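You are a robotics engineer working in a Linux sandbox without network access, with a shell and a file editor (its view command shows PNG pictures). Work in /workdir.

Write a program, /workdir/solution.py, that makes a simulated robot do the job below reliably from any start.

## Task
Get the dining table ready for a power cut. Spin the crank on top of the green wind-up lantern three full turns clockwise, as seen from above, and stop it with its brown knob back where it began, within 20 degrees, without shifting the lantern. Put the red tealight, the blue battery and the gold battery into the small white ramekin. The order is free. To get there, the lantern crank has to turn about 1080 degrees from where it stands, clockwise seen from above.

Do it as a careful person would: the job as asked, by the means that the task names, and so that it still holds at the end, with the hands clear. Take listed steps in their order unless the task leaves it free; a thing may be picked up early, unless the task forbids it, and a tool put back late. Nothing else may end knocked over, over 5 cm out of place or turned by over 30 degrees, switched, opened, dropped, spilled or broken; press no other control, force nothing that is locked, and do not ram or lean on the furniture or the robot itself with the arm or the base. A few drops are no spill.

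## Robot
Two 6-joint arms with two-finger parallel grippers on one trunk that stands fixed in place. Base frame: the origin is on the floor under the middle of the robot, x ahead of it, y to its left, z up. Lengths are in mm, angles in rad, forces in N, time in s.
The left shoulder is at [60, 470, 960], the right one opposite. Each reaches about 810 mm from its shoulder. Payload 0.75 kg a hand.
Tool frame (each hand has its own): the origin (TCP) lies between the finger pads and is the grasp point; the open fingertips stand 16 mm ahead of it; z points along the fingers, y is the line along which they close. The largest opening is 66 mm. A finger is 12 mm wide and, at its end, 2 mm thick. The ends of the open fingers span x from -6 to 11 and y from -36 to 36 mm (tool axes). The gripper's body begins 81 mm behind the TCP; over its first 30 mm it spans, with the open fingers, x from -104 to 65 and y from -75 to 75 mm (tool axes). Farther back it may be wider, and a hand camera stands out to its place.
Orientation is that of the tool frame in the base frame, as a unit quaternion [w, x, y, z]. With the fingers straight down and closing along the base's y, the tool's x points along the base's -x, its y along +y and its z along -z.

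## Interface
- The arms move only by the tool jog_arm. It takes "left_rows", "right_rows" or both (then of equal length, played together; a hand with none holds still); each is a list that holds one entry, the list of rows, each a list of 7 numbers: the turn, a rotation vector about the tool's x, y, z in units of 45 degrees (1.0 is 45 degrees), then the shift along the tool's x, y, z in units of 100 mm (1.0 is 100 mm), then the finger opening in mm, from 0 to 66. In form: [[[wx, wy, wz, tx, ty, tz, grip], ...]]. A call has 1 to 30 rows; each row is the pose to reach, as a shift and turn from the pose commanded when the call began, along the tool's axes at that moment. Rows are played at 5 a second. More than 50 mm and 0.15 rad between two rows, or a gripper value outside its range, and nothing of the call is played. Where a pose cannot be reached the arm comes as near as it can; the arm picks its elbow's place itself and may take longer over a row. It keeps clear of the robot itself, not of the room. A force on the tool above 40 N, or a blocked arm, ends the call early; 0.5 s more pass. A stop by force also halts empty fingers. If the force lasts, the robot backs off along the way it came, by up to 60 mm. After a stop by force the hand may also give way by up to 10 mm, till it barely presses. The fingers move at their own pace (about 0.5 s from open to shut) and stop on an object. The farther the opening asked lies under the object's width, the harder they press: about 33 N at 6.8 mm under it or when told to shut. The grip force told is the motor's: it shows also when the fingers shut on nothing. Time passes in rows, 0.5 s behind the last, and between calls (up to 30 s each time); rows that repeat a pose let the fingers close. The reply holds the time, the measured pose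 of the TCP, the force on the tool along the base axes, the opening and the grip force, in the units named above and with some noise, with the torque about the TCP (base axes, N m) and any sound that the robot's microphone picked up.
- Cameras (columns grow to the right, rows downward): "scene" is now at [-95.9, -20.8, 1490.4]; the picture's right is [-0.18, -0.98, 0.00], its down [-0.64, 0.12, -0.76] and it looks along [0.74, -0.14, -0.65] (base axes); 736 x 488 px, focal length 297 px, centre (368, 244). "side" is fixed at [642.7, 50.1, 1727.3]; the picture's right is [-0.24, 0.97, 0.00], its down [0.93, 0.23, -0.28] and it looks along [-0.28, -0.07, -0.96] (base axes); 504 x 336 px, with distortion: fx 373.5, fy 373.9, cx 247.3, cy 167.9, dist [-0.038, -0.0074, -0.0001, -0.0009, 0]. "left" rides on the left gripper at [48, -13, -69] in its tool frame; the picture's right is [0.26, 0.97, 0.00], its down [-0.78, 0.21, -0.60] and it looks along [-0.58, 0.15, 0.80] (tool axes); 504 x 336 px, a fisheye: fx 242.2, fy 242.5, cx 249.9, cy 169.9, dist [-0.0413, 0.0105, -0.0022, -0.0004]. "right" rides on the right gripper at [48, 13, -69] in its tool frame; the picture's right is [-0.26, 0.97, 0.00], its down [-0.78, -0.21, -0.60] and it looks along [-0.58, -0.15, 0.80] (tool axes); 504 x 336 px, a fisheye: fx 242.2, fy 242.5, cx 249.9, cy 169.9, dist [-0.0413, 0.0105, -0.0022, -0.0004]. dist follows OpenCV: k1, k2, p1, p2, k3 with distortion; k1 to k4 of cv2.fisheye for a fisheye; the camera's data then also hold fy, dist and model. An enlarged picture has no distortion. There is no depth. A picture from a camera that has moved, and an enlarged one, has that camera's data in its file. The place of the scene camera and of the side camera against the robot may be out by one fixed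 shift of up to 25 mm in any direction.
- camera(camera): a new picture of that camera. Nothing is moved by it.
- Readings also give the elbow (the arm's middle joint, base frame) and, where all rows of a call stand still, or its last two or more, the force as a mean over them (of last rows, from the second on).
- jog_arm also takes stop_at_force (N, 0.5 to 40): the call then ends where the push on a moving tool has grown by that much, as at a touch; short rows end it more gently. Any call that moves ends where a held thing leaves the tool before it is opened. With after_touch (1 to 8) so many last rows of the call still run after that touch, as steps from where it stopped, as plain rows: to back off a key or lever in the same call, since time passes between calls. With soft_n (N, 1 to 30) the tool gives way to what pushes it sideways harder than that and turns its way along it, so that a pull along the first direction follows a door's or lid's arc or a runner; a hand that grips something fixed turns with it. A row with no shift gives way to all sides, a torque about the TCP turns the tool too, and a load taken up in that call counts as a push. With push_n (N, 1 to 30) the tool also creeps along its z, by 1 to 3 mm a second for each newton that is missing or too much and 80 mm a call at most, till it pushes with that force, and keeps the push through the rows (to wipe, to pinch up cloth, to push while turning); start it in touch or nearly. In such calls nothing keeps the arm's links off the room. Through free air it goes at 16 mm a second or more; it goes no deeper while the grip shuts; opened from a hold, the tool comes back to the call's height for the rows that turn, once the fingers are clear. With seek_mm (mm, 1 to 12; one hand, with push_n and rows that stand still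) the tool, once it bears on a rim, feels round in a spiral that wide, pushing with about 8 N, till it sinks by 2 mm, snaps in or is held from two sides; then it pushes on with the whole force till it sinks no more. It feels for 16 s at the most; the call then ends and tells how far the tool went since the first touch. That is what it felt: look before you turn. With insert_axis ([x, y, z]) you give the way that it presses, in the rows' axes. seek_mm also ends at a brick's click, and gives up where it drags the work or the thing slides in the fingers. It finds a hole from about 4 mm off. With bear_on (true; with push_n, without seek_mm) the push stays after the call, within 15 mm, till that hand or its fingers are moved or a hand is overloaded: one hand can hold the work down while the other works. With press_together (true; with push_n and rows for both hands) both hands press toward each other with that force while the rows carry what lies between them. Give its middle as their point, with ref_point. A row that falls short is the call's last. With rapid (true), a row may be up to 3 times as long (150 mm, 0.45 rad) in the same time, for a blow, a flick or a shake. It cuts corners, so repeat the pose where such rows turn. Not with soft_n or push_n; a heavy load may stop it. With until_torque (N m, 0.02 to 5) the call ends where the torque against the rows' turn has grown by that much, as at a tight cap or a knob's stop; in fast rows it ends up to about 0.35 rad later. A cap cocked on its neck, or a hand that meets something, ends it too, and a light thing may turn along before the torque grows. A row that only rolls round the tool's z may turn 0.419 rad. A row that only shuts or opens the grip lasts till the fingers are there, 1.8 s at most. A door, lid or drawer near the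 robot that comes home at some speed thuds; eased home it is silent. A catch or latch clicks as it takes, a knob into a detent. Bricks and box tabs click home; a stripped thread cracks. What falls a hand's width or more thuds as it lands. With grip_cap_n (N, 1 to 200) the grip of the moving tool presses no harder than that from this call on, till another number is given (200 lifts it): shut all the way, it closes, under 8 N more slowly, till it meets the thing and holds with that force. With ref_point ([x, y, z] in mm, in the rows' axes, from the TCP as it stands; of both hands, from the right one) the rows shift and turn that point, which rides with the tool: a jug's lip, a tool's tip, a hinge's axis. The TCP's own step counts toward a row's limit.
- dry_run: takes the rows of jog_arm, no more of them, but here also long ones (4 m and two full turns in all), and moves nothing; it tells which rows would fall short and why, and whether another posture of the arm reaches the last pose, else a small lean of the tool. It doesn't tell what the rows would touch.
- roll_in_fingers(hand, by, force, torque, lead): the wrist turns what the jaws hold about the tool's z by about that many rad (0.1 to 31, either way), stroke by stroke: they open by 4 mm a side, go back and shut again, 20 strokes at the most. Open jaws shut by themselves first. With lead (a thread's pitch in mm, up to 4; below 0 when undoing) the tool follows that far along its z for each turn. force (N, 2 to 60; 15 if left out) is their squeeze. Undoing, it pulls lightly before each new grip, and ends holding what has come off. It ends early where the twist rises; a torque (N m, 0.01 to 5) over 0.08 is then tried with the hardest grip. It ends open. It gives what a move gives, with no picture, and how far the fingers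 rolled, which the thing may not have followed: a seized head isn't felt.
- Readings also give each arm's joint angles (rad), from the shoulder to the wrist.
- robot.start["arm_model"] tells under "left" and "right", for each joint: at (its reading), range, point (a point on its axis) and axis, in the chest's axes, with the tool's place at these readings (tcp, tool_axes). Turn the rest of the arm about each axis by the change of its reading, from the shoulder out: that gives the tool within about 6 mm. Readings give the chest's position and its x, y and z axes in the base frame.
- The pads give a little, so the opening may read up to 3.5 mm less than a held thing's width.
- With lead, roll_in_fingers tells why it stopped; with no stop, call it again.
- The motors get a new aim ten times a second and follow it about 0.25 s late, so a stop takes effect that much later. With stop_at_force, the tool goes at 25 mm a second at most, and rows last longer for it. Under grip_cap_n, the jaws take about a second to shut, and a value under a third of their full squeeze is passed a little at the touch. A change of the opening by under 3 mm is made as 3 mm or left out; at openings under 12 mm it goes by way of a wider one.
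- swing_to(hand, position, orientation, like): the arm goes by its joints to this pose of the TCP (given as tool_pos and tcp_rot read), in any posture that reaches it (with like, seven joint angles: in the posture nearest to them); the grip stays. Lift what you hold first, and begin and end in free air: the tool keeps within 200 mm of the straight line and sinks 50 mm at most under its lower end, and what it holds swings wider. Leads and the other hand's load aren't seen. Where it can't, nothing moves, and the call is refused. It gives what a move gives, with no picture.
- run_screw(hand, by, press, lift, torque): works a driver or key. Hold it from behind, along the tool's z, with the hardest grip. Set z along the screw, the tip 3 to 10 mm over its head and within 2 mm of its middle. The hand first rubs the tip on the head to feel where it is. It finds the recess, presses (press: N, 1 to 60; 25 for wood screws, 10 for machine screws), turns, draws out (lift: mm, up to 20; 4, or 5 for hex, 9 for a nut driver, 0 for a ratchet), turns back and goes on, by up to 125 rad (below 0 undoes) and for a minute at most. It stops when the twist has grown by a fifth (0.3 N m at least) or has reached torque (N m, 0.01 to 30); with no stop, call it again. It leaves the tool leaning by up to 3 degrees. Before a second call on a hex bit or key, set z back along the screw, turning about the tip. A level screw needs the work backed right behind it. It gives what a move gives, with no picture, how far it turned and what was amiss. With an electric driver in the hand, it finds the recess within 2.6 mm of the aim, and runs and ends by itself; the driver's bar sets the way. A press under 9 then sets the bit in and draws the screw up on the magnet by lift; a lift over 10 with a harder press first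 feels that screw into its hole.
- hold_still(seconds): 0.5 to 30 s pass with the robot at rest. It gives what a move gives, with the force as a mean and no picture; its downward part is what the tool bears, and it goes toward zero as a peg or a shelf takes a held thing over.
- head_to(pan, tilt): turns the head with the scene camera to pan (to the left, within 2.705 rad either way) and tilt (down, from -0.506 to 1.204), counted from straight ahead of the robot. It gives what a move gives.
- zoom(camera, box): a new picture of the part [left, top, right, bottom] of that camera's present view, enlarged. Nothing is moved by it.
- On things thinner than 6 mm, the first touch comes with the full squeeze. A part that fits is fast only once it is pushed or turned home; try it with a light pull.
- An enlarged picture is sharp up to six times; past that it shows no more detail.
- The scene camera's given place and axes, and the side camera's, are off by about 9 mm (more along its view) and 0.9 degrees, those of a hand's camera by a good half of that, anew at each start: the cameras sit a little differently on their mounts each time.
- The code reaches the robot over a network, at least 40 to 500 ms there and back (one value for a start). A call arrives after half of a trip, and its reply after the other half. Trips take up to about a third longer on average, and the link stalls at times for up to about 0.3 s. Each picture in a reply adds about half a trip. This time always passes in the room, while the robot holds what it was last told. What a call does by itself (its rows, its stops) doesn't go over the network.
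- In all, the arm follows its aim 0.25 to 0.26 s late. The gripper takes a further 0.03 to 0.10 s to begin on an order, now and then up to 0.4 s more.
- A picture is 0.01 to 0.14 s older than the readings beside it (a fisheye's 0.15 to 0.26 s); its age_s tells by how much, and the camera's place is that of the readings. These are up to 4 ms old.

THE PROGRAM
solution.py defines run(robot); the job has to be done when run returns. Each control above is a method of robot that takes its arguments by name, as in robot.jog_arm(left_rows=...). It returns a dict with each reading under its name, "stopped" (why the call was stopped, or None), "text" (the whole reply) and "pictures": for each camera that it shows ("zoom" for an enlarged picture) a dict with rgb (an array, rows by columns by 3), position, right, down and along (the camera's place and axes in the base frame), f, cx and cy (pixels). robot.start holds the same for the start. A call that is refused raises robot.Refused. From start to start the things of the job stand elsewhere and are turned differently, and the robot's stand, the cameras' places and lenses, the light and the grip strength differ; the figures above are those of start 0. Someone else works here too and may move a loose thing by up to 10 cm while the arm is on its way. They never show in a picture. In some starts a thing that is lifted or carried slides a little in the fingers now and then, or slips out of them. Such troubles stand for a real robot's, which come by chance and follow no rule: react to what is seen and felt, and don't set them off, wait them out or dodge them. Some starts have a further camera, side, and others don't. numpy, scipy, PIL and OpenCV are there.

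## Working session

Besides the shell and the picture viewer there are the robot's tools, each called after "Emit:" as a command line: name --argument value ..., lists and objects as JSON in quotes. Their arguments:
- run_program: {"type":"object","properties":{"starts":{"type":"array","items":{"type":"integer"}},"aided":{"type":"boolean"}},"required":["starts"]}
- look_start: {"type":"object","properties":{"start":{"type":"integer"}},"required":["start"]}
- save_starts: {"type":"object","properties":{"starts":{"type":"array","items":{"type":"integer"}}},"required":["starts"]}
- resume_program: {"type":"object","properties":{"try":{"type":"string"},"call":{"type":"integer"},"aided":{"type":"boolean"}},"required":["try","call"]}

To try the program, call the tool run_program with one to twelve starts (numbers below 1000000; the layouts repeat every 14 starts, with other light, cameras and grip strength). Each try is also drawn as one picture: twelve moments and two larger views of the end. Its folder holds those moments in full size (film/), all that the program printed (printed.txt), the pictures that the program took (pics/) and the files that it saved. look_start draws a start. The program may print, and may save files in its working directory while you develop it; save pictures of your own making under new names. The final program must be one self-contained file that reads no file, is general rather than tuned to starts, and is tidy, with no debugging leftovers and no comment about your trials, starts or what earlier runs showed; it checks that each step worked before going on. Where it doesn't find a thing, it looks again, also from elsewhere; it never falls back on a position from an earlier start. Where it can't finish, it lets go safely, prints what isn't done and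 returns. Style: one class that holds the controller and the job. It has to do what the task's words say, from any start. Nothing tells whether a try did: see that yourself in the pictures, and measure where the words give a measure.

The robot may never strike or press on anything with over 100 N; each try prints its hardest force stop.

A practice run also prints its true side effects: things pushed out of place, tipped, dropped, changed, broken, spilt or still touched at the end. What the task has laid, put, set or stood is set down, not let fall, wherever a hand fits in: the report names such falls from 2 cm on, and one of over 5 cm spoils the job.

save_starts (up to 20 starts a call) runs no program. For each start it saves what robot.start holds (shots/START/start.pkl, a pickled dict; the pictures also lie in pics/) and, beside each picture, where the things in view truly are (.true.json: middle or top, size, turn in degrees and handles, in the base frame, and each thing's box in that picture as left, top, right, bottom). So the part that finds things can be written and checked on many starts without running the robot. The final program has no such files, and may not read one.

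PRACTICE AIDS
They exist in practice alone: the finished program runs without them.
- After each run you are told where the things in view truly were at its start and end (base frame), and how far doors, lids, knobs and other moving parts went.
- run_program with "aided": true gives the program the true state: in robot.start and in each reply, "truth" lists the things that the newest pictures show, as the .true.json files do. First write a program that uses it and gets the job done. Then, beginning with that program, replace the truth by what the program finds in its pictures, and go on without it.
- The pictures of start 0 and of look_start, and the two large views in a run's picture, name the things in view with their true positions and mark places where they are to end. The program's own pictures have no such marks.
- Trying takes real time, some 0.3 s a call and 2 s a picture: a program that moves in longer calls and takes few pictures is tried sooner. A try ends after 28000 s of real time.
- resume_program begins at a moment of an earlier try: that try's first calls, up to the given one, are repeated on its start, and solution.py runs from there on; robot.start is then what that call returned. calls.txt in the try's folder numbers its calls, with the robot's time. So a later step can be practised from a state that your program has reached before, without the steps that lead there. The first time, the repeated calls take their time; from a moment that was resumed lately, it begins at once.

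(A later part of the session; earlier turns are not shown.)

```bash
cd /workdir; sed -n 1,460p main.py
```

```text
"""Readies the table for a power cut: puts the batteries and the tealight into the ramekin and winds the lantern.

Lengths are in mm. A thing's pose is (x, y, z, lean about x, lean about y, turn), with the angles in degrees.
An arm's posture is its six moving joints in rad, mirrored so that both arms share one model.
"""
import itertools

import cv2
import numpy as np
from scipy.optimize import least_squares
from scipy.spatial.transform import Rotation

HANDS = ("left", "right")
UP = np.array([0.0, 0.0, 1.0])
norm = np.linalg.norm


# ---------------------------------------------------------------- geometry

def unit(v):
    return v / norm(v)


def turn(vector):
    return cv2.Rodrigues(np.array(vector, float))[0]


def rot_y(a):
    return turn((0, a, 0))


def rot_z(a):
    return turn((0, 0, a))


def rotvec(R):
    return Rotation.from_matrix(R).as_rotvec()


def wrapped(angle, period=360):
    return (angle + period / 2) % period - period / 2


def axes_of(x):
    return turn(np.radians([x[3], x[4], 0])) @ rot_z(np.radians(x[5]))


def placed(points, x):
    return x[:3] + points @ axes_of(x).T


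def lathe(*profile):
    """Points on the rings (radius, height) of a round body."""
    a = np.linspace(0, 2 * np.pi, 36, endpoint=False)
    return np.vstack([np.c_[r * np.cos(a), r * np.sin(a), np.full(36, z)] for r, z in profile])


def block(*spans):
    return np.array(list(itertools.product(*(np.linspace(a, b, abs(b - a) // 19 + 2) for a, b in spans))))


def finger(opening, side, length):
    """The corners of a finger's wedge-shaped end, in the tool frame."""
    return np.array([(x, side * y, 16 - h) for h in (0, length) for x in (-2.5 - 0.318 * h, 7.5 + 0.202 * h)
                     for y in (opening / 2 + 0.085 * h, opening / 2 + 1.6 + 0.428 * h)])


def finger_points(opening):
    """Points all along the edges of both fingers, in the tool frame."""
    tips = [finger(opening, side, h)[4:] for side in (1, -1) for h in (*range(0, 48, 4), 54, 62)]
    return np.vstack(tips + [block((-31, 31), (-27 - int(opening) // 2, 27 + int(opening) // 2), (-56, -69))])


def tool_frames(yaws, pitches, rolls):
    """Orientations with the fingers down, leaning by pitch about the closing line and by roll across it."""
    for yaw, pitch, roll in itertools.product(np.radians(yaws), np.radians(pitches), np.radians(rolls)):
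        yield rot_z(yaw) @ turn((roll, 0, 0)) @ rot_y(np.pi - pitch), pitch, roll


GRIPPER_BODY = np.vstack([block((-38, 32), (-75, 75), (-78, -104)), block((38, 65), (-26, 26), (-69, -97)),
                          block((-62, -110), (-22, 22), (-95, -145)), block((-32, 32), (-32, 32), (-110, -230))])

# The lantern, about the middle of its cap's top, with the crank along x.
CRANK, KNOB_RADIUS = 40.0, 12.0
LANTERN_BASE = lathe((61.8, -150), (55.5, -91.6))
LANTERN_CAP = lathe((51.5, -21.3), (51.5, -10.5), (49.5, -3.4), (20, 0))
KNOB = lathe((7.6, 21), (KNOB_RADIUS, 40.2), (11.1, 58.7), (8.8, 61.9)) + (CRANK, 0, 0)

# The other things: the ramekin about the middle of its rim, the rest about their middles.
# A battery lies along x with its bare end ahead, so the coloured sleeve sits back from its middle.
# mark: the coloured part; patch: its size in plan; edge: the share of its outline that has to show as an edge.
RAMEKIN_DEPTH, RAMEKIN_FLOOR, RAMEKIN_MOUTH = 40.0, 33.0, 38.6
RAMEKIN_WHITE = np.array([1.03, 1.0, 0.95])
SLEEVE_BACK = 8.7
SLEEVE = lathe((6.5, -17), (6.5, 17))[:, [2, 0, 1]] - (SLEEVE_BACK, 0, 0)
BARE_END = lathe((6.5, 17 - SLEEVE_BACK), (6.5, 24))[:, [2, 0, 1]]
BATTERY = dict(height=7.2, width=14.5, mark=SLEEVE, patch=(35, 14), edge=0.45, radius=27,
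               body=lathe(*((7.2, s) for s in np.linspace(-25, 25, 7)))[::3, [2, 0, 1]])
TEALIGHT = dict(height=7.2, width=38.0, mark=lathe((18, 7)), patch=(31, 31), edge=0.45, radius=20,
                body=lathe((19, -7.2), (10, -7.2), (19, 7.5))[::2])
THINGS = {
    "blue battery": BATTERY,
    "gold battery": dict(BATTERY, mark=SLEEVE * (1, 0.94, 0.94), edge=0.28),       # its flanks mirror the table
    "red tealight": TEALIGHT,
    "overturned tealight": dict(TEALIGHT, mark=lathe((18.8, 7))),
    "ramekin": dict(height=44.0, mark=lathe((43.2, 0)), patch=(90, 74), radius=44),
    "lantern": dict(height=146.0, radius=62),
}
BATTERIES = ("blue battery", "gold battery")
LOOSE = BATTERIES + ("red tealight",)

# How the level, open hand meets the knob in each half turn. Side 1 pushes leftwards with the right finger, side -1
# rightwards with the left one. Against the knob's course (0 is straight away from the shoulder): the hand's yaw, and
# how far the knob stands ahead of the fingertips. The yaw keeps the push near the course, so the lantern stays put.
STROKES = {1: ((-10, 32, 53, 137, 185), (-42, -42, -42, 42, 42), (-5, -3, -9, -21, -37)),
           -1: ((0, 38, 95, 115, 140, 167, 190), (-42, -42, 15, 15, 15, 42, 42), (5, -7, -16, -22, -18, -10, -5))}
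WINDING = 1080.0
CRANK_OPENING = 64.0
GRIP_N = 20
GRASP_PLAY = 15.0                                                   # how much wider than a thing the fingers open
LIFT = 36.0
MOST_KNOCKS = 6                                                     # with more, going on would do harm
WORK_RADIUS = 520.0                                                 # how far from the lantern things are sought


# ---------------------------------------------------------------- pictures

def project(pic, points):
    d = np.atleast_2d(points) - pic["position"]
    x, y, z = d @ pic["right"], d @ pic["down"], d @ pic["along"]
    scale = 1 / np.maximum(z, 1e-6)
    if pic.get("model") == "fisheye":
        r = np.hypot(x, y)
        t = np.arctan2(r, z)
        scale = t * (1 + sum(k * t ** (2 * i + 2) for i, k in enumerate(pic["dist"]))) / np.maximum(r, 1e-9)
    return np.c_[pic["cx"] + pic["f"] * x * scale, pic["cy"] + pic.get("fy", pic["f"]) * y * scale]


def rays(pic, pixels):
    return pic["along"] + (np.atleast_2d(pixels) - (pic["cx"], pic["cy"])) / pic["f"] @ [pic["right"], pic["down"]]


def on_level(pic, pixels, z):
    d = rays(pic, pixels)
    return pic["position"] + d * (z - pic["position"][2]) / np.minimum(d[:, 2:], -1e-3)


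def at_height(pic, x, z):
    """The pose slid along the line of sight to the level z, and set level."""
    return np.r_[on_level(pic, project(pic, x[:3]), z)[0], 0, 0, x[5]]


def pixels_per_mm(pic, point):
    return pic["f"] / max((point - pic["position"]) @ pic["along"], 20)


def spans_for(pic, x, lengths):
    """These lengths at the pose x, in pixels."""
    return [max(3, round(length * pixels_per_mm(pic, x[:3]))) for length in lengths]


def carried(pic, p, R):
    """The picture with its camera turned by R and shifted by p."""
    return dict(pic, position=p + R @ pic["position"], **{k: R @ pic[k] for k in ("right", "down", "along")})


def log_colours(pic):
    return np.moveaxis(np.log(cv2.GaussianBlur(pic["rgb"].astype(np.float32), (0, 0), 1.0) + 8), 2, 0).copy()


def colour_of(name, pic):
    """A mask of the thing's colour, and a score that is high on the thing and low beside it."""
    r, g, b = log_colours(pic)
    yellow = 2 * g - r - b
    yellow -= np.median(yellow)
    if name == "red tealight":
        return (yellow < -0.6) & (r - b > 0.7), np.clip(-yellow, 0, 1.0)
    if name == "overturned tealight":
        chroma = np.ptp([r, g, b], axis=0)
        return (chroma < 0.36) & (g > 4.3) & (2 * g - r - b > -0.15), -np.clip(chroma, 0.25, 0.65)
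    if name == "blue battery":
        return (b - r > 0.45) & (g - r > 0.15), np.clip(b - r, -0.7, 0.7)
    if name == "gold battery":
        deep = r - b > 0.8                                          # even where the gold mirrors the lantern
        green = cv2.dilate(((g - r > 0.12) & (r - b < 0.5)).astype(np.uint8), np.ones((7, 7))) > 0
        hue = np.where(((r - g > 0.03) | deep) & ~green, 3 * g - 2 * r - b, -1)
        return (hue > 0.1) & (r > 4.0 - 0.5 * deep), np.clip(hue, -0.15, 0.25)
    if name == "ramekin":
        return (r - b < np.median(r - b) - 0.22) & (g > 4.5), 2 * np.clip(b - r, -0.55, 0) + 0.5 * b
    if name == "lantern":
        return (g - r > 0.12) & (g - b > 0.25), np.clip(g - r, -0.4, 0.25)
    if name == "knob":
        dark = np.float32(np.percentile(r, 85) - 0.1) - r
        score = np.clip(np.minimum(3.3 * (r - g), 2 * dark), 0, 1)
        return score > 0.55, score
    dark = np.float32(np.percentile(r, 70)) - r                     # the fingers
    return dark > 0.55, np.clip(dark, 0.15, 0.7)


def patches(mask, bridge):
    """The pixels (column, row) of each larger patch of the mask, with gaps up to that wide bridged."""
    mask = cv2.morphologyEx(mask.astype(np.uint8), cv2.MORPH_CLOSE, np.ones((int(bridge) | 1,) * 2))
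    _, labels, stats, _ = cv2.connectedComponentsWithStats(mask)
    largest = 1 + np.argsort(-stats[1:, cv2.CC_STAT_AREA])[:30]
    return [np.argwhere(labels == k)[:, ::-1] for k in largest if stats[k, cv2.CC_STAT_AREA] > 30]


def spot(pic, name, z):
    """Rough poses on the level z of the patches that have the thing's colour and about its size, best first."""
    shape, found = THINGS[name], []
    scale = pic["f"] / (pic["position"][2] - z)
    for pixels in patches(colour_of(name, pic)[0] & ~pic["hidden"], 3 * scale):
        points = on_level(pic, pixels, z)
        spread, directions = np.linalg.eigh(np.cov(points[:, :2].T))
        misfit = np.abs(np.log(np.sqrt(12 * np.abs(spread[::-1]) + 1) / shape["patch"])).max()
        if misfit < 0.6:
            x = np.array([0, 0, 0, 0, 0, np.degrees(np.arctan2(directions[1, 1], directions[0, 1]))])
            x[:2] = (points.mean(0) - placed(shape["mark"], x).mean(0))[:2]
            found.append((misfit, x + (0, 0, z, 0, 0, 0)))
    return [x for _, x in sorted(found, key=lambda f: f[0])]


def silhouette(pic, points):
    return cv2.convexHull(project(pic, points).astype(np.float32))[:, 0].astype(float)


def sides(polygon):
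    edge = np.roll(polygon, -1, 0) - polygon
    length = np.maximum(norm(edge, axis=1), 1e-6)
    return edge, length, np.c_[edge[:, 1], -edge[:, 0]] / length[:, None]


def outside(polygon, pixels):
    """How far each pixel lies outside a convex polygon."""
    _, length, normal = sides(polygon)
    return (pixels @ normal.T - (polygon * normal).sum(1))[:, length > 0.05].max(1, initial=-1e3)


def fill(pic, bodies, grow=0):
    mask = np.zeros(pic["rgb"].shape[:2], np.uint8)
    for body in bodies:
        polygon = np.round(np.clip(silhouette(pic, body), -1e4, 1e4)).astype(np.int32)
        cv2.fillConvexPoly(mask, polygon, 1)
        if grow:
            cv2.polylines(mask, [polygon], True, 1, 2 * grow)
    return mask > 0


def edges_near(score, polygon, span, hidden):
    """The pixels near a polygon where the score falls most steeply outwards; how many of its samples are in sight,
    and how many there are."""
    edge, length, normal = sides(polygon)
    ends = np.cumsum(length)
    s = np.arange(0, ends[-1], max(min(4.0, ends[-1] / 60), ends[-1] / 600))[:-1]
    i = np.searchsorted(ends, s)
    at, normal = polygon[i] + edge[i] * (1 - (ends[i] - s) / length[i])[:, None], normal[i]
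    seen = ((at > 4) & (at < np.array(score.shape[::-1]) - 5)).all(1)
    seen[seen] = ~hidden[at[seen, 1].astype(int), at[seen, 0].astype(int)]
    at, normal = at[seen], normal[seen]
    if len(at) == 0:
        return at, 0, len(s)
    t = np.arange(-span - 3, span + 4.0)
    where = (at[:, None] + t[:, None] * normal[:, None]).astype(np.float32)
    profile = cv2.remap(score, where, None, cv2.INTER_LINEAR, borderMode=cv2.BORDER_REPLICATE)
    drop = profile[:, :-4] - profile[:, 4:]
    k = drop[:, 1:-1].argmax(1) + 1
    a, b, c = (drop[np.arange(len(k)), k + j] for j in (-1, 0, 1))
    shift = t[k + 2] + np.clip(0.5 * (a - c) / np.minimum(a - 2 * b + c, -1e-6), -1, 1)
    return (at + shift[:, None] * normal)[b > max(0.1, 0.3 * np.percentile(b, 75))], len(at), len(s)


def fit(pic, parts, x, doubt, spans, prior=None):
    """Moves convex parts (points and score picture; later ones stand in front) onto their edges. Gives the pose, and
    for each part the share of its visible outline that lies on an edge and the share of its outline in sight."""
    x = np.array(x, float)
    prior = x if prior is None else prior

    def misses(x):
        return [outside(silhouette(pic, placed(points, x)), at) for (points, _), (at, _, _) in zip(parts, found)]

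    for span in spans:
        bodies = [placed(points, x) for points, _ in parts]
        found = [edges_near(score, silhouette(pic, bodies[k]), span, pic["hidden"] | fill(pic, bodies[k + 1:], 4))
                 for k, (_, score) in enumerate(parts)]
        for _ in range(3):
            r = np.concatenate(misses(x))
            J = np.array([(np.concatenate(misses(x + e)) - r) / 0.02 for e in np.eye(6) * 0.02]).T
            weight, hold = 1 / (1 + (4 * r / span) ** 2), (span / 2 / np.array(doubt)) ** 2
            x = x - np.linalg.solve(J.T @ (J * weight[:, None]) + np.diag(hold),
                                    J.T @ (r * weight) + hold * (x - prior))
    return x, np.array([(np.sum(np.abs(r) < 1.8) / max(n, 1), n / total) for r, (_, n, total) in zip(misses(x), found)])


def align(pic, mask, parts, x, slack):
    """The pose, shifted square to the view by up to slack, that best lays the parts on the mask."""
    scale = pixels_per_mm(pic, x[:3])
    pad = int(slack * scale / 4) + 1
    layers = np.where(mask, 1, -0.7) * ~pic["hidden"], fill(pic, [placed(points, x) for points in parts])
    evidence, shape = (cv2.resize(a.astype(np.float32), None, fx=0.25, fy=0.25, interpolation=cv2.INTER_AREA)
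                       for a in layers)
    match = cv2.matchTemplate(np.pad(evidence, pad), shape, cv2.TM_CCORR)
    down, right = (np.array(np.unravel_index(match.argmax(), match.shape)) - pad) * 4 / scale
    return np.r_[x[:3] + right * pic["right"] + down * pic["down"], x[3:]]


def area_of(pic, parts, x, grow=0):
    """Where the first of these convex parts shows at the pose x; the others stand in front of it."""
    first, *others = (placed(points, x) for points in parts)
    return fill(pic, [first], grow) & ~fill(pic, others) & ~pic["hidden"]


def share(mask, area):
    return mask[area].sum() / max(area.sum(), 1)


def best_cover(pic, mask, parts, poses, penalty):
    """The pose at which the first part covers most of the mask, and least beside it."""
    evidence = np.where(mask, 1, -penalty)
    return max(poses, key=lambda x: evidence[area_of(pic, parts, x)].sum())


def fit_fingers(pic, opening):
    """How well the fingers' model can be laid on their picture near the tips, and by what shift."""
    def fingers(length, shift=0):
        return [finger(opening, side, length) + shift for side in (1, -1)]

    def fitted(depth):
        guess = align(pic, mask, fingers(45), np.array([0, 0, depth, 0, 0, 0]), 14)
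        shift = fit(pic, [(points, score) for points in fingers(45)], guess, (8, 8, 8, 0.01, 0.01, 0.01),
                    (40, 20, 10, 5, 3), np.zeros(6))[0][:3]
        return (mask == fill(pic, fingers(62, shift)))[fill(pic, fingers(22, shift), 25)].mean(), shift

    mask, score = colour_of("fingers", pic)
    return max(map(fitted, (-9, 0, 9)), key=lambda result: result[0])


def fit_rim(pic, x, slack, rise, doubt):
    """The ramekin's pose, sought within slack of x and within rise of its height, or None."""
    score = colour_of("ramekin", pic)[1]
    known = np.pad(np.where(pic["hidden"], np.nan, score), 1, constant_values=np.nan)
    centres = x[:3] + np.mgrid[-slack:slack + 1:3, -slack:slack + 1:3, -rise:rise + 1:3].reshape(3, -1).T

    def ring(radius):
        at = project(pic, (centres[:, None] + lathe((radius, 0))).reshape(-1, 3))
        column, row = np.clip(at + 1.5, 0, np.array(known.shape[::-1]) - 1).astype(int).T
        return known[row, column].reshape(len(centres), -1)

    rim = ring(41)
    gain = np.nansum(np.clip(rim - ring(46), -0.25, 0.25), 1) + np.nansum(np.clip(rim - ring(35), -0.25, 0.1), 1)
    # Where the white wall backs the rim's outer edge, its inner edge shows instead.
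    edges = [(THINGS["ramekin"]["mark"], score), (lathe((RAMEKIN_MOUTH, 0)), -score)]
    spans = spans_for(pic, x, (4, 2.5, 1.8, 1.2, 0))
    guesses = [np.r_[centre, 0, 0, 0] for centre in centres[np.argsort(-gain)[:3]]]
    fits = [fit(pic, edges, fit(pic, edges[:1], y, doubt, spans[:2])[0], doubt, spans[2:], y) for y in guesses]
    x, (outer, inner) = max(fits, key=lambda result: 2 * result[1][0, 0] + result[1][1, 0])
    return x if outer[0] > 0.3 and outer[0] + inner[0] > 0.7 and outer[1] > 0.5 else None


def white_balance(pic, x):
    """The gains for red, green and blue that give the rim of the ramekin, at the pose x, its true colour."""
    rim = np.median(pic["rgb"][area_of(pic, [lathe((42.3, 0)), lathe((39.5, 0))], x)], axis=0)
    return RAMEKIN_WHITE * rim[1] / rim


def inside_and_around(pic, parts, x):
    """Where the first part shows at the pose x, and a band round it."""
    inner, near, far = (area_of(pic, parts, x, by) for by in (0, *spans_for(pic, x, (2, 6))))
    return inner, far & ~near


def fit_mark(pic, name, x, doubt, axes=np.eye(3), slide=0):
    """The pose at which the thing's coloured part fits the picture, or None.
    axes: how the thing lies in that pose; slide: how far along the frame's x it is sought."""
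    mask, score = colour_of(name, pic)
    parts = [THINGS[name]["mark"] @ axes.T]
    if name in BATTERIES and unit(pic["position"] - x[:3]) @ axes_of(x) @ axes[:, 0] > 0.2:
        parts.append(BARE_END @ axes.T)
    x = best_cover(pic, mask, parts, [x + (by, 0, 0, 0, 0, 0) for by in range(-slide, slide + 1, 2)], 0.3)
    x, match = fit(pic, list(zip(parts, (score, -np.maximum(score, 0)))), x, doubt, spans_for(pic, x, (5, 2.5, 1.2, 0)))
    inner, around = inside_and_around(pic, parts, x)
    coloured = share(mask, inner) > 0.4 and share(mask, around) < 0.15
    return x if coloured and match[0, 0] > THINGS[name]["edge"] and match[:, 1].max() > 0.35 else None


def fit_lantern(pic, x, slack, swing, doubt):
    """The lantern's pose, with the crank's angle (sought within swing) as its turn, or None."""
    green, green_score = colour_of("lantern", pic)
    brown, brown_score = colour_of("knob", pic)
    body = [(LANTERN_BASE, green_score), (LANTERN_CAP, green_score)]
    for _ in range(2 if slack else 0):
        x = align(pic, green, (LANTERN_BASE, LANTERN_CAP), x, slack)
    prior = x
    x, _ = fit(pic, body, x, doubt, (30, 15, 8, 5) if slack else (16, 8, 5))
    x = best_cover(pic, brown, [KNOB], [x + (0, 0, 0, 0, 0, by) for by in range(-swing, swing + 1, 3)], 1)
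    x, (_, cap, knob) = fit(pic, body + [(KNOB, brown_score)], x, doubt, (10, 5, 3), np.r_[prior[:5], x[5]])
    coloured = share(brown, area_of(pic, [KNOB], x)) > 0.72 and share(green, area_of(pic, [LANTERN_CAP, KNOB], x)) > 0.6
    return x if coloured and cap[0] > 0.15 and knob[1] > 0.4 else None


def reversed_battery(x):
    """The battery's pose with the same sleeve, but with its bare end the other way."""
    return np.r_[placed(np.array([-2 * SLEEVE_BACK, 0, 0]), x), x[3:5], x[5] + 180]


def bare_end_evidence(pic, x):
    """Positive if grey metal shows where the pose has the battery's bare end rather than at its other end."""
    chroma = np.ptp(log_colours(pic), axis=0)
    back = block((8, 24), (-3, 3), (0, 6))
    areas = [area_of(pic, [back], y) for y in (x, reversed_battery(x))]
    ahead, behind = (np.percentile(chroma[area], 25) if area.any() else 0.4 for area in areas)
    return behind - ahead


def vivid_sleeve(pic, x):
    """Whether a battery's sleeve at the pose x has a stronger colour than what is round it, unlike sunlit wood."""
    chroma = np.ptp(log_colours(pic), axis=0)
    inner, around = inside_and_around(pic, [SLEEVE], x)
    return around.any() and share(chroma > np.median(chroma[around]) + 0.2, inner) > 0.3


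# ---------------------------------------------------------------- the robot and its job

class PowerCut:
    """The arms' controller, the use of the cameras, and the job. Trouble in a step is raised as RuntimeError."""

    def __init__(self, robot):
        self.robot, self.now = robot, robot.start
        model = robot.start["arm_model"]
        arm = np.array(model["right"]["point"] + [model["right"]["tcp"]])
        self.shoulder = {h: np.add(model[h]["point"][1], robot.start["chest position"]) for h in HANDS}
        self.links = norm(np.diff(arm[[1, 3, 5, 7]], axis=0), axis=1)
        upper, forwards = arm[3] - arm[1], np.cross(model["right"]["axis"][1], UP)
        self.bend = np.arctan2(upper @ forwards, upper @ UP) - model["right"]["at"][1]
        self.sent = {}                                              # the posture last commanded
        self.grip = {h: CRANK_OPENING for h in HANDS}
        self.offset = {h: np.zeros(6) for h in HANDS}               # true joint angles less their readings
        self.falling = {h: np.zeros(6, int) for h in HANDS}         # 1 for a joint whose angle last went down
        self.lag = {h: np.array([[-2.5, 5, -1, -3.5, -2, -4], [2.5, -2, 15, 3.5, 6, 4]]) / 1000 for h in HANDS}
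        self.camera = {}                                            # for the hands, in the tool frame
        for h in HANDS:
            p, R = self.read_pose(h)
            self.camera[h] = carried(robot.start["pictures"][h], -R.T @ p, R.T)
        self.camera_shift = {"scene": np.zeros(3)}                  # corrections of the cameras' given places
        self.gains = {}                                             # each camera's white balance
        self.sightings = {h: [] for h in HANDS}
        self.table = None
        self.table_for = {}                                         # the table's height as each arm reckons it
        self.where = {}
        self.held = None
        self.lifted = set()
        self.contents = {}                                          # poses from the middle of the ramekin's rim
        self.knob = self.knob_goal = None                           # angles that count whole turns
        self.wound = False
        self.tries = 0                                              # how often the present step has failed
        self.knocks = 0                                             # how often force has stopped an arm
        self.tidy = True                                            # whether the hands are empty and clear

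    # ------------------------------------------------------------ arm model

    def read_pose(self, hand):
```

```bash
cd /workdir; sed -n 460,900p main.py
```

```text
    def read_pose(self, hand):
        w, x, y, z = self.now[hand + "_tcp_rot"]
        return np.array(self.now[hand + "_tool_pos"], float), Rotation.from_quat([x, y, z, w]).as_matrix()

    def posture(self, hand):
        mirror = -1 if hand == "left" else 1
        q = np.delete(self.now[hand + "_joint angles"], 2) * (mirror, 1, 1, mirror, 1, mirror)
        return q + (0, self.bend, -self.bend, 0, 0, 0) + self.offset[hand]

    def pose(self, hand):
        return self.tool_at(hand, self.posture(hand))

    def tool_at(self, hand, q):
        upper = rot_z(q[0]) @ rot_y(q[1])
        fore = upper @ rot_y(q[2])
        R = fore @ rot_z(q[3]) @ rot_y(q[4]) @ rot_z(q[5])
        return self.shoulder[hand] + self.links @ [upper[:, 2], fore[:, 2], R[:, 2]], R

    def joints(self, hand, p, R, reach=600):
        """The elbow-up posture for a pose of the tool, or None if the joints don't allow it."""
        upper, fore, tool = self.links
        wrist = p - tool * R[:, 2] - self.shoulder[hand]
        d = norm(wrist)
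        if not 200 < d < reach:
            return None
        line, azimuth = np.arctan2(norm(wrist[:2]), wrist[2]), np.arctan2(wrist[1], wrist[0])
        a = line - np.arccos((upper ** 2 + d ** 2 - fore ** 2) / (2 * upper * d))
        b = line + np.arccos((fore ** 2 + d ** 2 - upper ** 2) / (2 * fore * d))
        M = (rot_z(azimuth) @ rot_y(b)).T @ R
        q = np.array([azimuth, a, b - a, np.arctan2(M[1, 2], M[0, 2]), np.arccos(np.clip(M[2, 2], -1, 1)),
                      np.arctan2(M[2, 1], -M[2, 0])])
        return q if 0.17 < q[4] < 2.1 and max(abs(q[3]), abs(q[5])) < 2.95 else None

    def level_posture(self, hand, tips, heading):
        """The posture, camera up and wrist bent only sideways, with the fingertips' middle there and that heading."""
        azimuth = np.radians(self.bearing(hand, tips))
        q = np.array([azimuth, 1.0, 0.9, np.pi / 2, heading - azimuth, np.pi / 2])
        free = [0, 1, 2, 4, 5]

        def miss(q):
            p, R = self.tool_at(hand, q)
            return np.r_[p + R @ (5, 0, 16) - tips, 100 * R[2, 1], 100 * (np.arctan2(R[1, 2], R[0, 2]) - heading)]

        for _ in range(12):
            r = miss(q)
            if np.abs(r).max() < 0.02:
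                return q if q[2] > 0 else None
            J = np.array([(miss(q + e) - r) / 1e-4 for e in np.eye(6)[free] * 1e-4]).T
            q[free] -= np.clip(np.linalg.lstsq(J, r, rcond=None)[0], -0.3, 0.3)
        return None

    def bearing(self, hand, point):
        d = point[:3] - self.shoulder[hand]
        return np.degrees(np.arctan2(d[1], d[0]))

    def nearer_hand(self, point):
        return min(HANDS, key=lambda h: norm(point[:3] - self.shoulder[h]))

    def beside_lantern(self, angle, distance):
        """A place on the table, in that direction from the lantern."""
        return np.r_[self.where["lantern"][:2], self.table] + rot_z(np.radians(angle)) @ (distance, 0, 0)

    def clearance(self, hand, q, apart_from=None, table=False, give=0, opening=None):
        """The least gap between the forearm, the hand with its load, and the known things.
        All but the lantern may be brushed aside by give."""
        p, R = self.tool_at(hand, q)
        parts = [finger_points(opening or self.grip[hand]), GRIPPER_BODY] + ([self.load()] if self.held else [])
        elbow = self.shoulder[hand] + self.links[0] * (rot_z(q[0]) @ rot_y(q[1]))[:, 2]
        forearm = np.linspace(p - self.links[2] * R[:, 2], elbow, 8)
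        points = np.vstack([p + np.vstack(parts) @ R.T, forearm])
        thickness = np.r_[np.zeros(len(points) - 8), np.full(8, 35)]
        gaps = [points[:, 2] - self.table] if table and self.table else [np.full(len(points), 1e3)]
        for name, x in self.where.items():
            if name != apart_from:
                top = x[2] + {"lantern": 64, "ramekin": 1}.get(name, 8)
                radius = THINGS[name]["radius"] - give * (name != "lantern")
                out, over = norm(points[:, :2] - x[:2], axis=1) - radius, points[:, 2] - top
                gaps.append(np.hypot(np.maximum(out, 0), np.maximum(over, 0)) + np.minimum(np.maximum(out, over), 0))
        return (np.array(gaps) - thickness).min()

    def load(self):
        """Points on the held thing, in the tool frame."""
        return self.held["middle"] + THINGS[self.held["name"]]["body"] @ self.held["axes"].T

    # ------------------------------------------------------------ motion

    def aim_for(self, hand, q):
        """The command that lets the soft joints come to rest at q."""
        falling = self.falling[hand]
        lag = self.lag[hand][falling, range(6)]
        lag[1] += falling[1] * 1e-4 * (self.links[0] * np.sin(q[1]) + self.links[1] * np.sin(q[1] + q[2]))
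        return q - self.offset[hand] - lag

    def take_control(self, hand):
        """Commands the arm to where it is, so that later rows start from a known pose."""
        self.settle()
        self.sent[hand] = self.aim_for(hand, self.posture(hand))
        p, R = self.tool_at(hand, self.sent[hand])
        x, y, z, w = Rotation.from_matrix(R).as_quat()
        self.now = self.robot.swing_to(hand=hand, position=p.tolist(), orientation=[w, x, y, z],
                                       like=self.now[hand + "_joint angles"])

    def jog(self, hand, aims, **options):
        p0, R0 = self.tool_at(hand, self.sent[hand])
        rows = [np.r_[rotvec(R0.T @ R) / (np.pi / 4), R0.T @ (p - p0) / 100, self.grip[hand]].tolist()
                for p, R in (self.tool_at(hand, q) for q in aims)]
        self.now = self.robot.jog_arm(**{hand + "_rows": [rows]}, **options)
        self.sent[hand] = aims[-1]
        self.knocks += "force" in (self.now["stopped"] or "")
        if self.now["stopped"] or "out of reach" in self.now["text"]:
            raise RuntimeError(f"the {hand} arm stopped: {self.now['stopped'] or 'out of reach'}")

    def set_grip(self, hand, opening):
        self.grip[hand] = opening
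        self.jog(hand, [self.sent[hand]] * 2, grip_cap_n=GRIP_N)

    def follow(self, hand, path):
        """Takes the arm through these postures."""
        if any(q is None for q in path):
            raise RuntimeError(f"the {hand} arm can't take a pose on its way")
        mark, aims = self.posture(hand), [self.sent[hand]]
        for q in path:
            moved = np.abs(q - mark) > (0.0008, 0.0008, 0.0015, 0.004, 0.003, 0.004)
            self.falling[hand] = np.where(moved, q < mark, self.falling[hand]).astype(int)
            mark = np.where(moved, q, mark)
            aim = self.aim_for(hand, q)
            (p0, R0), (p1, R1) = self.tool_at(hand, aims[-1]), self.tool_at(hand, aim)
            n = int(max(norm(p1 - p0) / 45, norm(rotvec(R0.T @ R1)) / 0.14)) + 1
            aims += list(np.linspace(aims[-1], aim, n + 1)[1:])
        del aims[0]
        while aims:
            # A call shouldn't end with the wrist straight, where its two rolling joints line up.
            n = len(aims) if len(aims) <= 30 else max(range(15, 31), key=lambda n: (abs(aims[n - 1][4]) > 0.15, n))
            self.jog(hand, aims[:n])
            del aims[:n]

    def straight(self, hand, p, R, step):
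        p0, R0 = self.pose(hand)
        w = rotvec(R0.T @ R)
        n = int(max(norm(p - p0) / step, norm(w) / 0.08)) + 1
        return [self.joints(hand, p0 + (p - p0) * s, R0 @ turn(w * s)) for s in np.linspace(0, 1, n + 1)[1:]]

    def move(self, hand, p, R, step=10.0, within=np.inf):
        """A slow, straight move through free air, from whose miss the joints' lag is learnt."""
        for _ in range(3):
            start, path = self.posture(hand), self.straight(hand, p, R, step)
            self.follow(hand, path)
            miss = np.clip(self.posture(hand) - path[-1], -0.006, 0.006)
            self.lag[hand][self.falling[hand], range(6)] += 0.5 * miss * (np.abs(path[-1] - start) > 0.002)
            if norm((self.pose(hand)[0] - p) * (1, 1, 0.3)) < within:
                return

    def lower(self, hand, p, R):
        """A slow, straight move that may end on a touch."""
        try:
            self.follow(hand, self.straight(hand, p, R, 5))
        except RuntimeError:
            self.take_control(hand)
            if norm(self.pose(hand)[0] - p) > 12:
                raise

    def touch_down(self, hand, p, R):
        """Lowers the fingertips to p and on, till they rest lightly on the table. Gives where that is."""
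        for goal in p - np.outer(range(-4, 17, 4), UP):
            before = self.pose(hand)[0][2]
            self.lower(hand, goal, R)
            height = self.pose(hand)[0][2]
            if height - goal[2] > (3 if before - height < 2 else 7):
                break
        p = np.r_[p[:2], height]
        self.lower(hand, p - 2 * UP, R)
        return p

    @staticmethod
    def sweep(*stops):
        path = []
        for a, b in zip(stops, stops[1:]):
            n = int(np.abs((b - a) / (0.06, 0.06, 0.08, 0.13, 0.13, 0.13)).max()) + 1
            path += list(np.linspace(a, b, n + 1)[1:])
        return path

    def low_way(self, hand, goal, radius):
        """A way for a load: low till it nears the goal, and straight but for a bend round the lantern."""
        (p0, R0), (p1, R1) = self.pose(hand), self.tool_at(hand, goal)
        w, path = rotvec(R0.T @ R1), []
        for s in np.linspace(0, 1, int(max(norm(p1 - p0) / 18, norm(w) / 0.08)) + 2):
            p = p0 + (p1 - p0) * s
            out = (p - self.where["lantern"][:3]) * (1, 1, 0)
            p += unit(out) * np.clip(radius - norm(out), 0, 400 * min(s, 1 - s))
            p[2] = max(min(p[2], p0[2]), p1[2] - 0.6 * max(norm((p - p1)[:2]) - 85, 0))
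            path.append(self.joints(hand, p, R0 @ turn(w * s)))
        return path

    def travel(self, hand, goal):
        """Goes to a posture by the lowest route that keeps clear."""
        if goal is None:
            raise RuntimeError(f"the {hand} arm can't reach its goal")

        def gap(path):
            return min(self.clearance(hand, q, table=True) for q in path)

        start, lift = self.posture(hand), np.array([0, -1, 0, 0, 0, 0])
        ways = [self.low_way(hand, goal, radius) for radius in (0, 135, 155, 175, 195) if self.held]
        routes = [way for way in ways if all(q is not None for q in way) and np.abs(np.diff(way, axis=0)).max() < 0.5]
        routes += [self.sweep(start, goal)]
        routes += [self.sweep(start, start + by * lift, goal + by * lift, goal) for by in (0.1, 0.2, 0.3, 0.45, 0.6)]
        wanted = min(gap([start, goal]) - 4, 20 if self.held else 45)
        self.follow(hand, next((path for path in routes if gap(path) >= wanted), None) or max(routes, key=gap))

    def park(self, hand):
        side = 1 if hand == "left" else -1
        goal = self.joints(hand, self.shoulder[hand] + (260, -60 * side, 110), rot_z(-0.23 * side) @ rot_y(np.pi))
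        if np.abs(goal - self.posture(hand)).max() > 0.15:
            self.travel(hand, goal)

    def back_off(self, hand, gap):
        """Lifts the hand if it is nearer than gap to anything, and bends the wrist its usual way."""
        start, (p, R) = self.posture(hand), self.pose(hand)
        if self.clearance(hand, start, table=True) > gap and start[4] > 0.3:
            return
        path = self.straight(hand, p + 70 * unit(UP - R[:, 2]), R, 8)
        if R[2, 2] > -0.5 or any(q is None for q in path):
            lifted = start - (0, 0.15, 0, 0, 0, 0)
            bent = np.r_[lifted[:4], max(lifted[4], 0.5), lifted[5]]
            path = list(np.linspace(start, lifted, 8)[1:]) + self.sweep(lifted, bent)
        self.follow(hand, path)

    def withdraw(self, hand):
        self.back_off(hand, 60)
        self.park(hand)

    def hover(self, hand, point, distance):
        """Points the hand at a place from that far above it."""
        def cost(plan):
            q, pitch = plan
            return 30 * pitch ** 2 + 2 * q[5] ** 2 + 0.02 * max(50 - self.clearance(hand, q), 0) ** 2

        frames = tool_frames(self.bearing(hand, point) + np.arange(-60, 61, 20), range(0, 61, 5), [0])
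        plans = [(self.joints(hand, point - distance * R[:, 2], R, 585), pitch) for R, pitch, _ in frames]
        self.travel(hand, min((p for p in plans if p[0] is not None), key=cost, default=[None])[0])

    # ------------------------------------------------------------ seeing

    def corrected(self, camera, pic):
        """The picture with its camera's place and colours put right. While the colour cast is unknown, each new try
        assumes another."""
        guess = np.exp((0, -0.12, 0.12, -0.24, 0.24)[self.tries % 5] * np.array([1, 0, -1]))
        gains = self.gains.get(camera, guess)
        return carried(dict(pic, rgb=pic["rgb"] * gains, gains=gains), self.camera_shift.get(camera, 0), np.eye(3))

    def zoom(self, camera, centre, radius):
        """An enlarged picture of a place, with its camera's corrected data and a mask of what the fingers hide.
        For a hand's camera, the place and the data are in the tool frame."""
        view = self.camera[camera]
        size = np.array(view["rgb"].shape[1::-1]) - 1
        half = min(view["f"] * np.arctan(radius / norm(centre - view["position"])), size.min() / 2)
        middle = np.clip(project(view, centre)[0], half, size - half)
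        box = [int(v) for v in (*(middle - half), *(middle + half))]
        pic, fingers = self.robot.zoom(camera=camera, box=box)["pictures"]["zoom"], []
        if camera in HANDS:
            p, R = self.read_pose(camera)
            pic = carried(pic, -R.T @ p, R.T)
            if camera in self.camera_shift:
                fingers = [finger(self.now[camera + "_width"], side, 62) for side in (1, -1)]
        pic = self.corrected(camera, pic)
        return dict(pic, hidden=fill(pic, fingers, 6))

    def settle(self):
        self.now = self.robot.hold_still(seconds=0.5)

    def look(self, camera, centre, radius):
        """An enlarged picture of a place in the base frame."""
        if camera not in HANDS:
            return self.zoom(camera, centre, radius)
        self.settle()
        p, R = self.pose(camera)
        return carried(self.zoom(camera, R.T @ (centre - p), radius), p, R)

    def look_at_fingers(self, hand):
        self.settle()
        return self.zoom(hand, 12 * UP, 52)

    def calibrate_camera(self, hand):
        """Finds from the look of the fingers where the hand's camera truly sits. The pictures from several places
        are merged by their brightest pixels, which leaves the dark fingers on a bright ground."""
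        self.camera_shift.pop(hand, None)
        self.set_grip(hand, 44)
        side, pictures = 1 if hand == "left" else -1, []
        for angle in (95 + 9 * self.tries, 120 + 9 * self.tries):
            self.hover(hand, self.beside_lantern(side * angle, 200), 130)
            pictures.append(self.look_at_fingers(hand))
        self.hover(hand, self.where["ramekin"][:3], 85)
        pictures.append(self.look_at_fingers(hand))
        pic = dict(pictures[0], rgb=np.max([p["rgb"] for p in pictures], 0))
        match, shift = fit_fingers(pic, self.now[hand + "_width"])
        if match < 0.96 - 0.01 * self.tries:
            raise RuntimeError(f"the {hand} fingers don't show clearly")
        self.camera_shift[hand] = -shift

    def calibrate_arm(self, hand, x, same_place=False):
        """Refines the joints' offsets by a sighting of a thing that stands upright (and, if so told, where it stood
        at the sighting before). Gives the thing's pose under the new offsets."""
        sightings = self.sightings[hand]
        p, R = self.pose(hand)
        visit = sightings[-1][0] if same_place else len(sightings)
        sightings.append((visit, self.posture(hand) - self.offset[hand], R.T @ (x[:3] - p), R.T @ axes_of(x)[:, 2]))
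        visits = np.array([s[0] for s in sightings])

        def misses(offset):
            poses = [self.tool_at(hand, s[1] + offset) for s in sightings]
            places = np.array([p + R @ s[2] for (p, R), s in zip(poses, sightings)])
            leans = np.array([(R @ s[3])[:2] for (_, R), s in zip(poses, sightings)])
            spread = places - [places[visits == v].mean(0) for v in visits]
            strangeness = np.degrees(offset) / (1.2, 1, 1.6, 3.5, 3, 3.5)
            return np.r_[spread.ravel(), np.degrees(leans).ravel() / 0.8, strangeness]

        self.offset[hand] = least_squares(misses, self.offset[hand], loss="soft_l1", f_scale=1.5, x_scale=0.01).x
        p1, R1 = self.pose(hand)
        return np.r_[p1 + R1 @ R.T @ (x[:3] - p), 0, 0, x[5] + np.degrees(rotvec(R1 @ R.T)[2])]

    def guises(self, name):
        """How the thing may look from above: a tealight that has gone astray from the fingers may lie upside down."""
        astray = name == "red tealight" and name in self.lifted and name not in self.contents
        return [name, "overturned tealight"] if astray else [name]

    def see(self, camera, name, x, slack):
        """The pose of a thing that is expected within slack of x, and the picture; None if it isn't seen."""
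        shape, by_hand = THINGS[name], camera in HANDS
        pic = self.look(camera, x[:3], shape["radius"] + 8 + slack)
        if self.held and by_hand:
            p, R = self.pose(camera)
            pic["hidden"] |= fill(pic, [p + self.load() @ R.T], 6)
        doubt = (15, 15, 15, 3, 3, 15) if by_hand else (15, 15, 0.1, 0.3, 0.3, 15)
        if name == "ramekin":
            seen = fit_rim(pic, x, slack, slack * by_hand, doubt)
            if seen is not None:
                self.gains[camera] = np.clip(pic["gains"] * white_balance(pic, seen), 0.7, 1.4)
            return seen, pic
        for guise in self.guises(name):
            for guess in [align(pic, colour_of(guise, pic)[0], [shape["mark"]], x, slack), *spot(pic, guise, x[2])[:3]]:
                guess = at_height(pic, guess, x[2])
                if name in BATTERIES and bare_end_evidence(pic, guess) < 0:
                    guess = reversed_battery(guess)
                seen = fit_mark(pic, guise, guess, doubt)
                if seen is not None and abs(seen[2] - x[2]) < 25 + slack / 2:
                    return seen, pic
        return None, pic

    def see_ramekin(self, hand, slack=27):
        seen, _ = self.see(hand, "ramekin", self.where["ramekin"], slack)
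        if seen is None:
            raise RuntimeError(f"the {hand} hand doesn't see the ramekin")
        x = self.where["ramekin"] = self.calibrate_arm(hand, seen)
        self.table_for[hand] = x[2] - THINGS["ramekin"]["height"]
        return x

    def see_lantern(self, camera, x, slack, swing, doubt=(15, 15, 15, 3, 3, 15)):
        return fit_lantern(self.look(camera, x[:3] - 25 * UP, 95 + slack), x, slack, swing, doubt)

    def find_lantern(self):
        """Turns the head till it shows the lantern, whose size tells its distance and so the table's height."""
        for pan, tilt in ((0, 0.85), (0, 0.6), (0.6, 0.8), (-0.6, 0.8)):
            self.robot.head_to(pan=pan, tilt=tilt)
            self.camera["scene"] = self.robot.camera(camera="scene")["pictures"]["scene"]
            pic = self.corrected("scene", self.camera["scene"])
            for pixels in patches(colour_of("lantern", pic)[0], 9)[:5]:
                depth = pic["f"] * 2 * THINGS["lantern"]["radius"] / (np.ptp(pixels[:, 0]) + 4)
                top = pic["position"] + depth * rays(pic, (pixels.min(0) + pixels.max(0)) / 2)[0] + 85 * UP
                offset = top - self.shoulder[self.nearer_hand(top)]
                if norm(offset) > 1000 or offset[2] > 200:
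                    continue
                x = self.see_lantern("scene", np.r_[top, 0, 0, 0], 70, 180, (60, 60, 60, 1, 1, 15))
                if x is not None:
                    self.where["lantern"] = x * (1, 1, 1, 0, 0, 1)
                    self.table = x[2] - THINGS["lantern"]["height"]
                    return
        raise RuntimeError("the lantern isn't seen")

    def find_in(self, camera, pic, name):
        """Checks the likely patches of a wide picture closely, and gives the pose of the one that is the thing."""
        covers = [placed(np.vstack([LANTERN_BASE, LANTERN_CAP]), self.where["lantern"])]
        if name != "ramekin":
            covers.append(placed(lathe((RAMEKIN_MOUTH, 0), (RAMEKIN_FLOOR, -RAMEKIN_DEPTH)), self.where["ramekin"]))
        if camera not in HANDS:
            covers += [p + np.vstack([finger_points(66), GRIPPER_BODY]) @ R.T for p, R in map(self.pose, HANDS)]
        pic = dict(pic, hidden=pic["hidden"] | fill(pic, covers))
        level = self.table + THINGS[name]["height"]
        for rough in [x for guise in self.guises(name) for x in spot(pic, guise, level)[:6]]:
            reach = norm(rough[:3] - self.shoulder[self.nearer_hand(rough)])
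            if reach > 850 or norm(rough[:2] - self.where["lantern"][:2]) > WORK_RADIUS:
                continue
            x, close = self.see(camera, name, rough, 27)
            if x is None or (name in LOOSE and self.in_ramekin(x)):
                continue
            if name not in BATTERIES or vivid_sleeve(close, x):
                return x
        return None

    def survey(self):
        """Parks the arms and finds afresh, with the head's camera, the ramekin and what lies outside it."""
        for hand in HANDS:
            self.park(hand)
        wide = self.look("scene", self.beside_lantern(0, 0), 420)
        for name in ("ramekin", *LOOSE):
            x = self.find_in("scene", wide, name)
            self.where.pop(name, None)
            if x is not None:
                self.where[name] = x
            elif name == "ramekin":
                self.search(name)

    def search(self, name):
        """Seeks a thing with the hands' cameras, all round the lantern."""
        for angle in (180, 130, 70, 20, -20, -70, -130):
            place = self.beside_lantern(angle + 7 * self.tries, 180)
            hand = self.nearer_hand(place)
            self.park(HANDS[hand == "left"])
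            self.hover(hand, place, 240)
            x = self.find_in(hand, self.look(hand, place, 300), name)
            if x is not None:
                self.where[name] = x
                return self.park(hand)
        raise RuntimeError(f"the {name} isn't seen")

    # ------------------------------------------------------------ filling the ramekin

    def in_ramekin(self, x):
        return norm(x[:2] - self.where["ramekin"][:2]) < RAMEKIN_MOUTH

    def strain(self, hand, p, R):
        """A cost of stretching the arm: near its full length, the joints' friction reads as a large force."""
        return (0.2 + 0.1 * self.tries) * max(norm(p - self.links[2] * R[:, 2] - self.shoulder[hand]) - 565, 0)

    def grasp_point(self, name, R):
        """Where in the tool frame the thing's middle comes to lie when the fingertips reach just down to the table."""
        tips = finger(THINGS[name]["width"] + 4, 1, 0)
        lowest = (np.vstack([tips, tips * (1, -1, 1)]) - (2, 0, 16)) @ R[2]
        return np.array([2, 0, 16 + (THINGS[name]["height"] - 0.5 + lowest.min()) / R[2, 2]])

    def plan_grasp(self, hand, name, x):
        """The cost and the orientation of the best grasp. It leans about as the arm will have to at the ramekin.
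```

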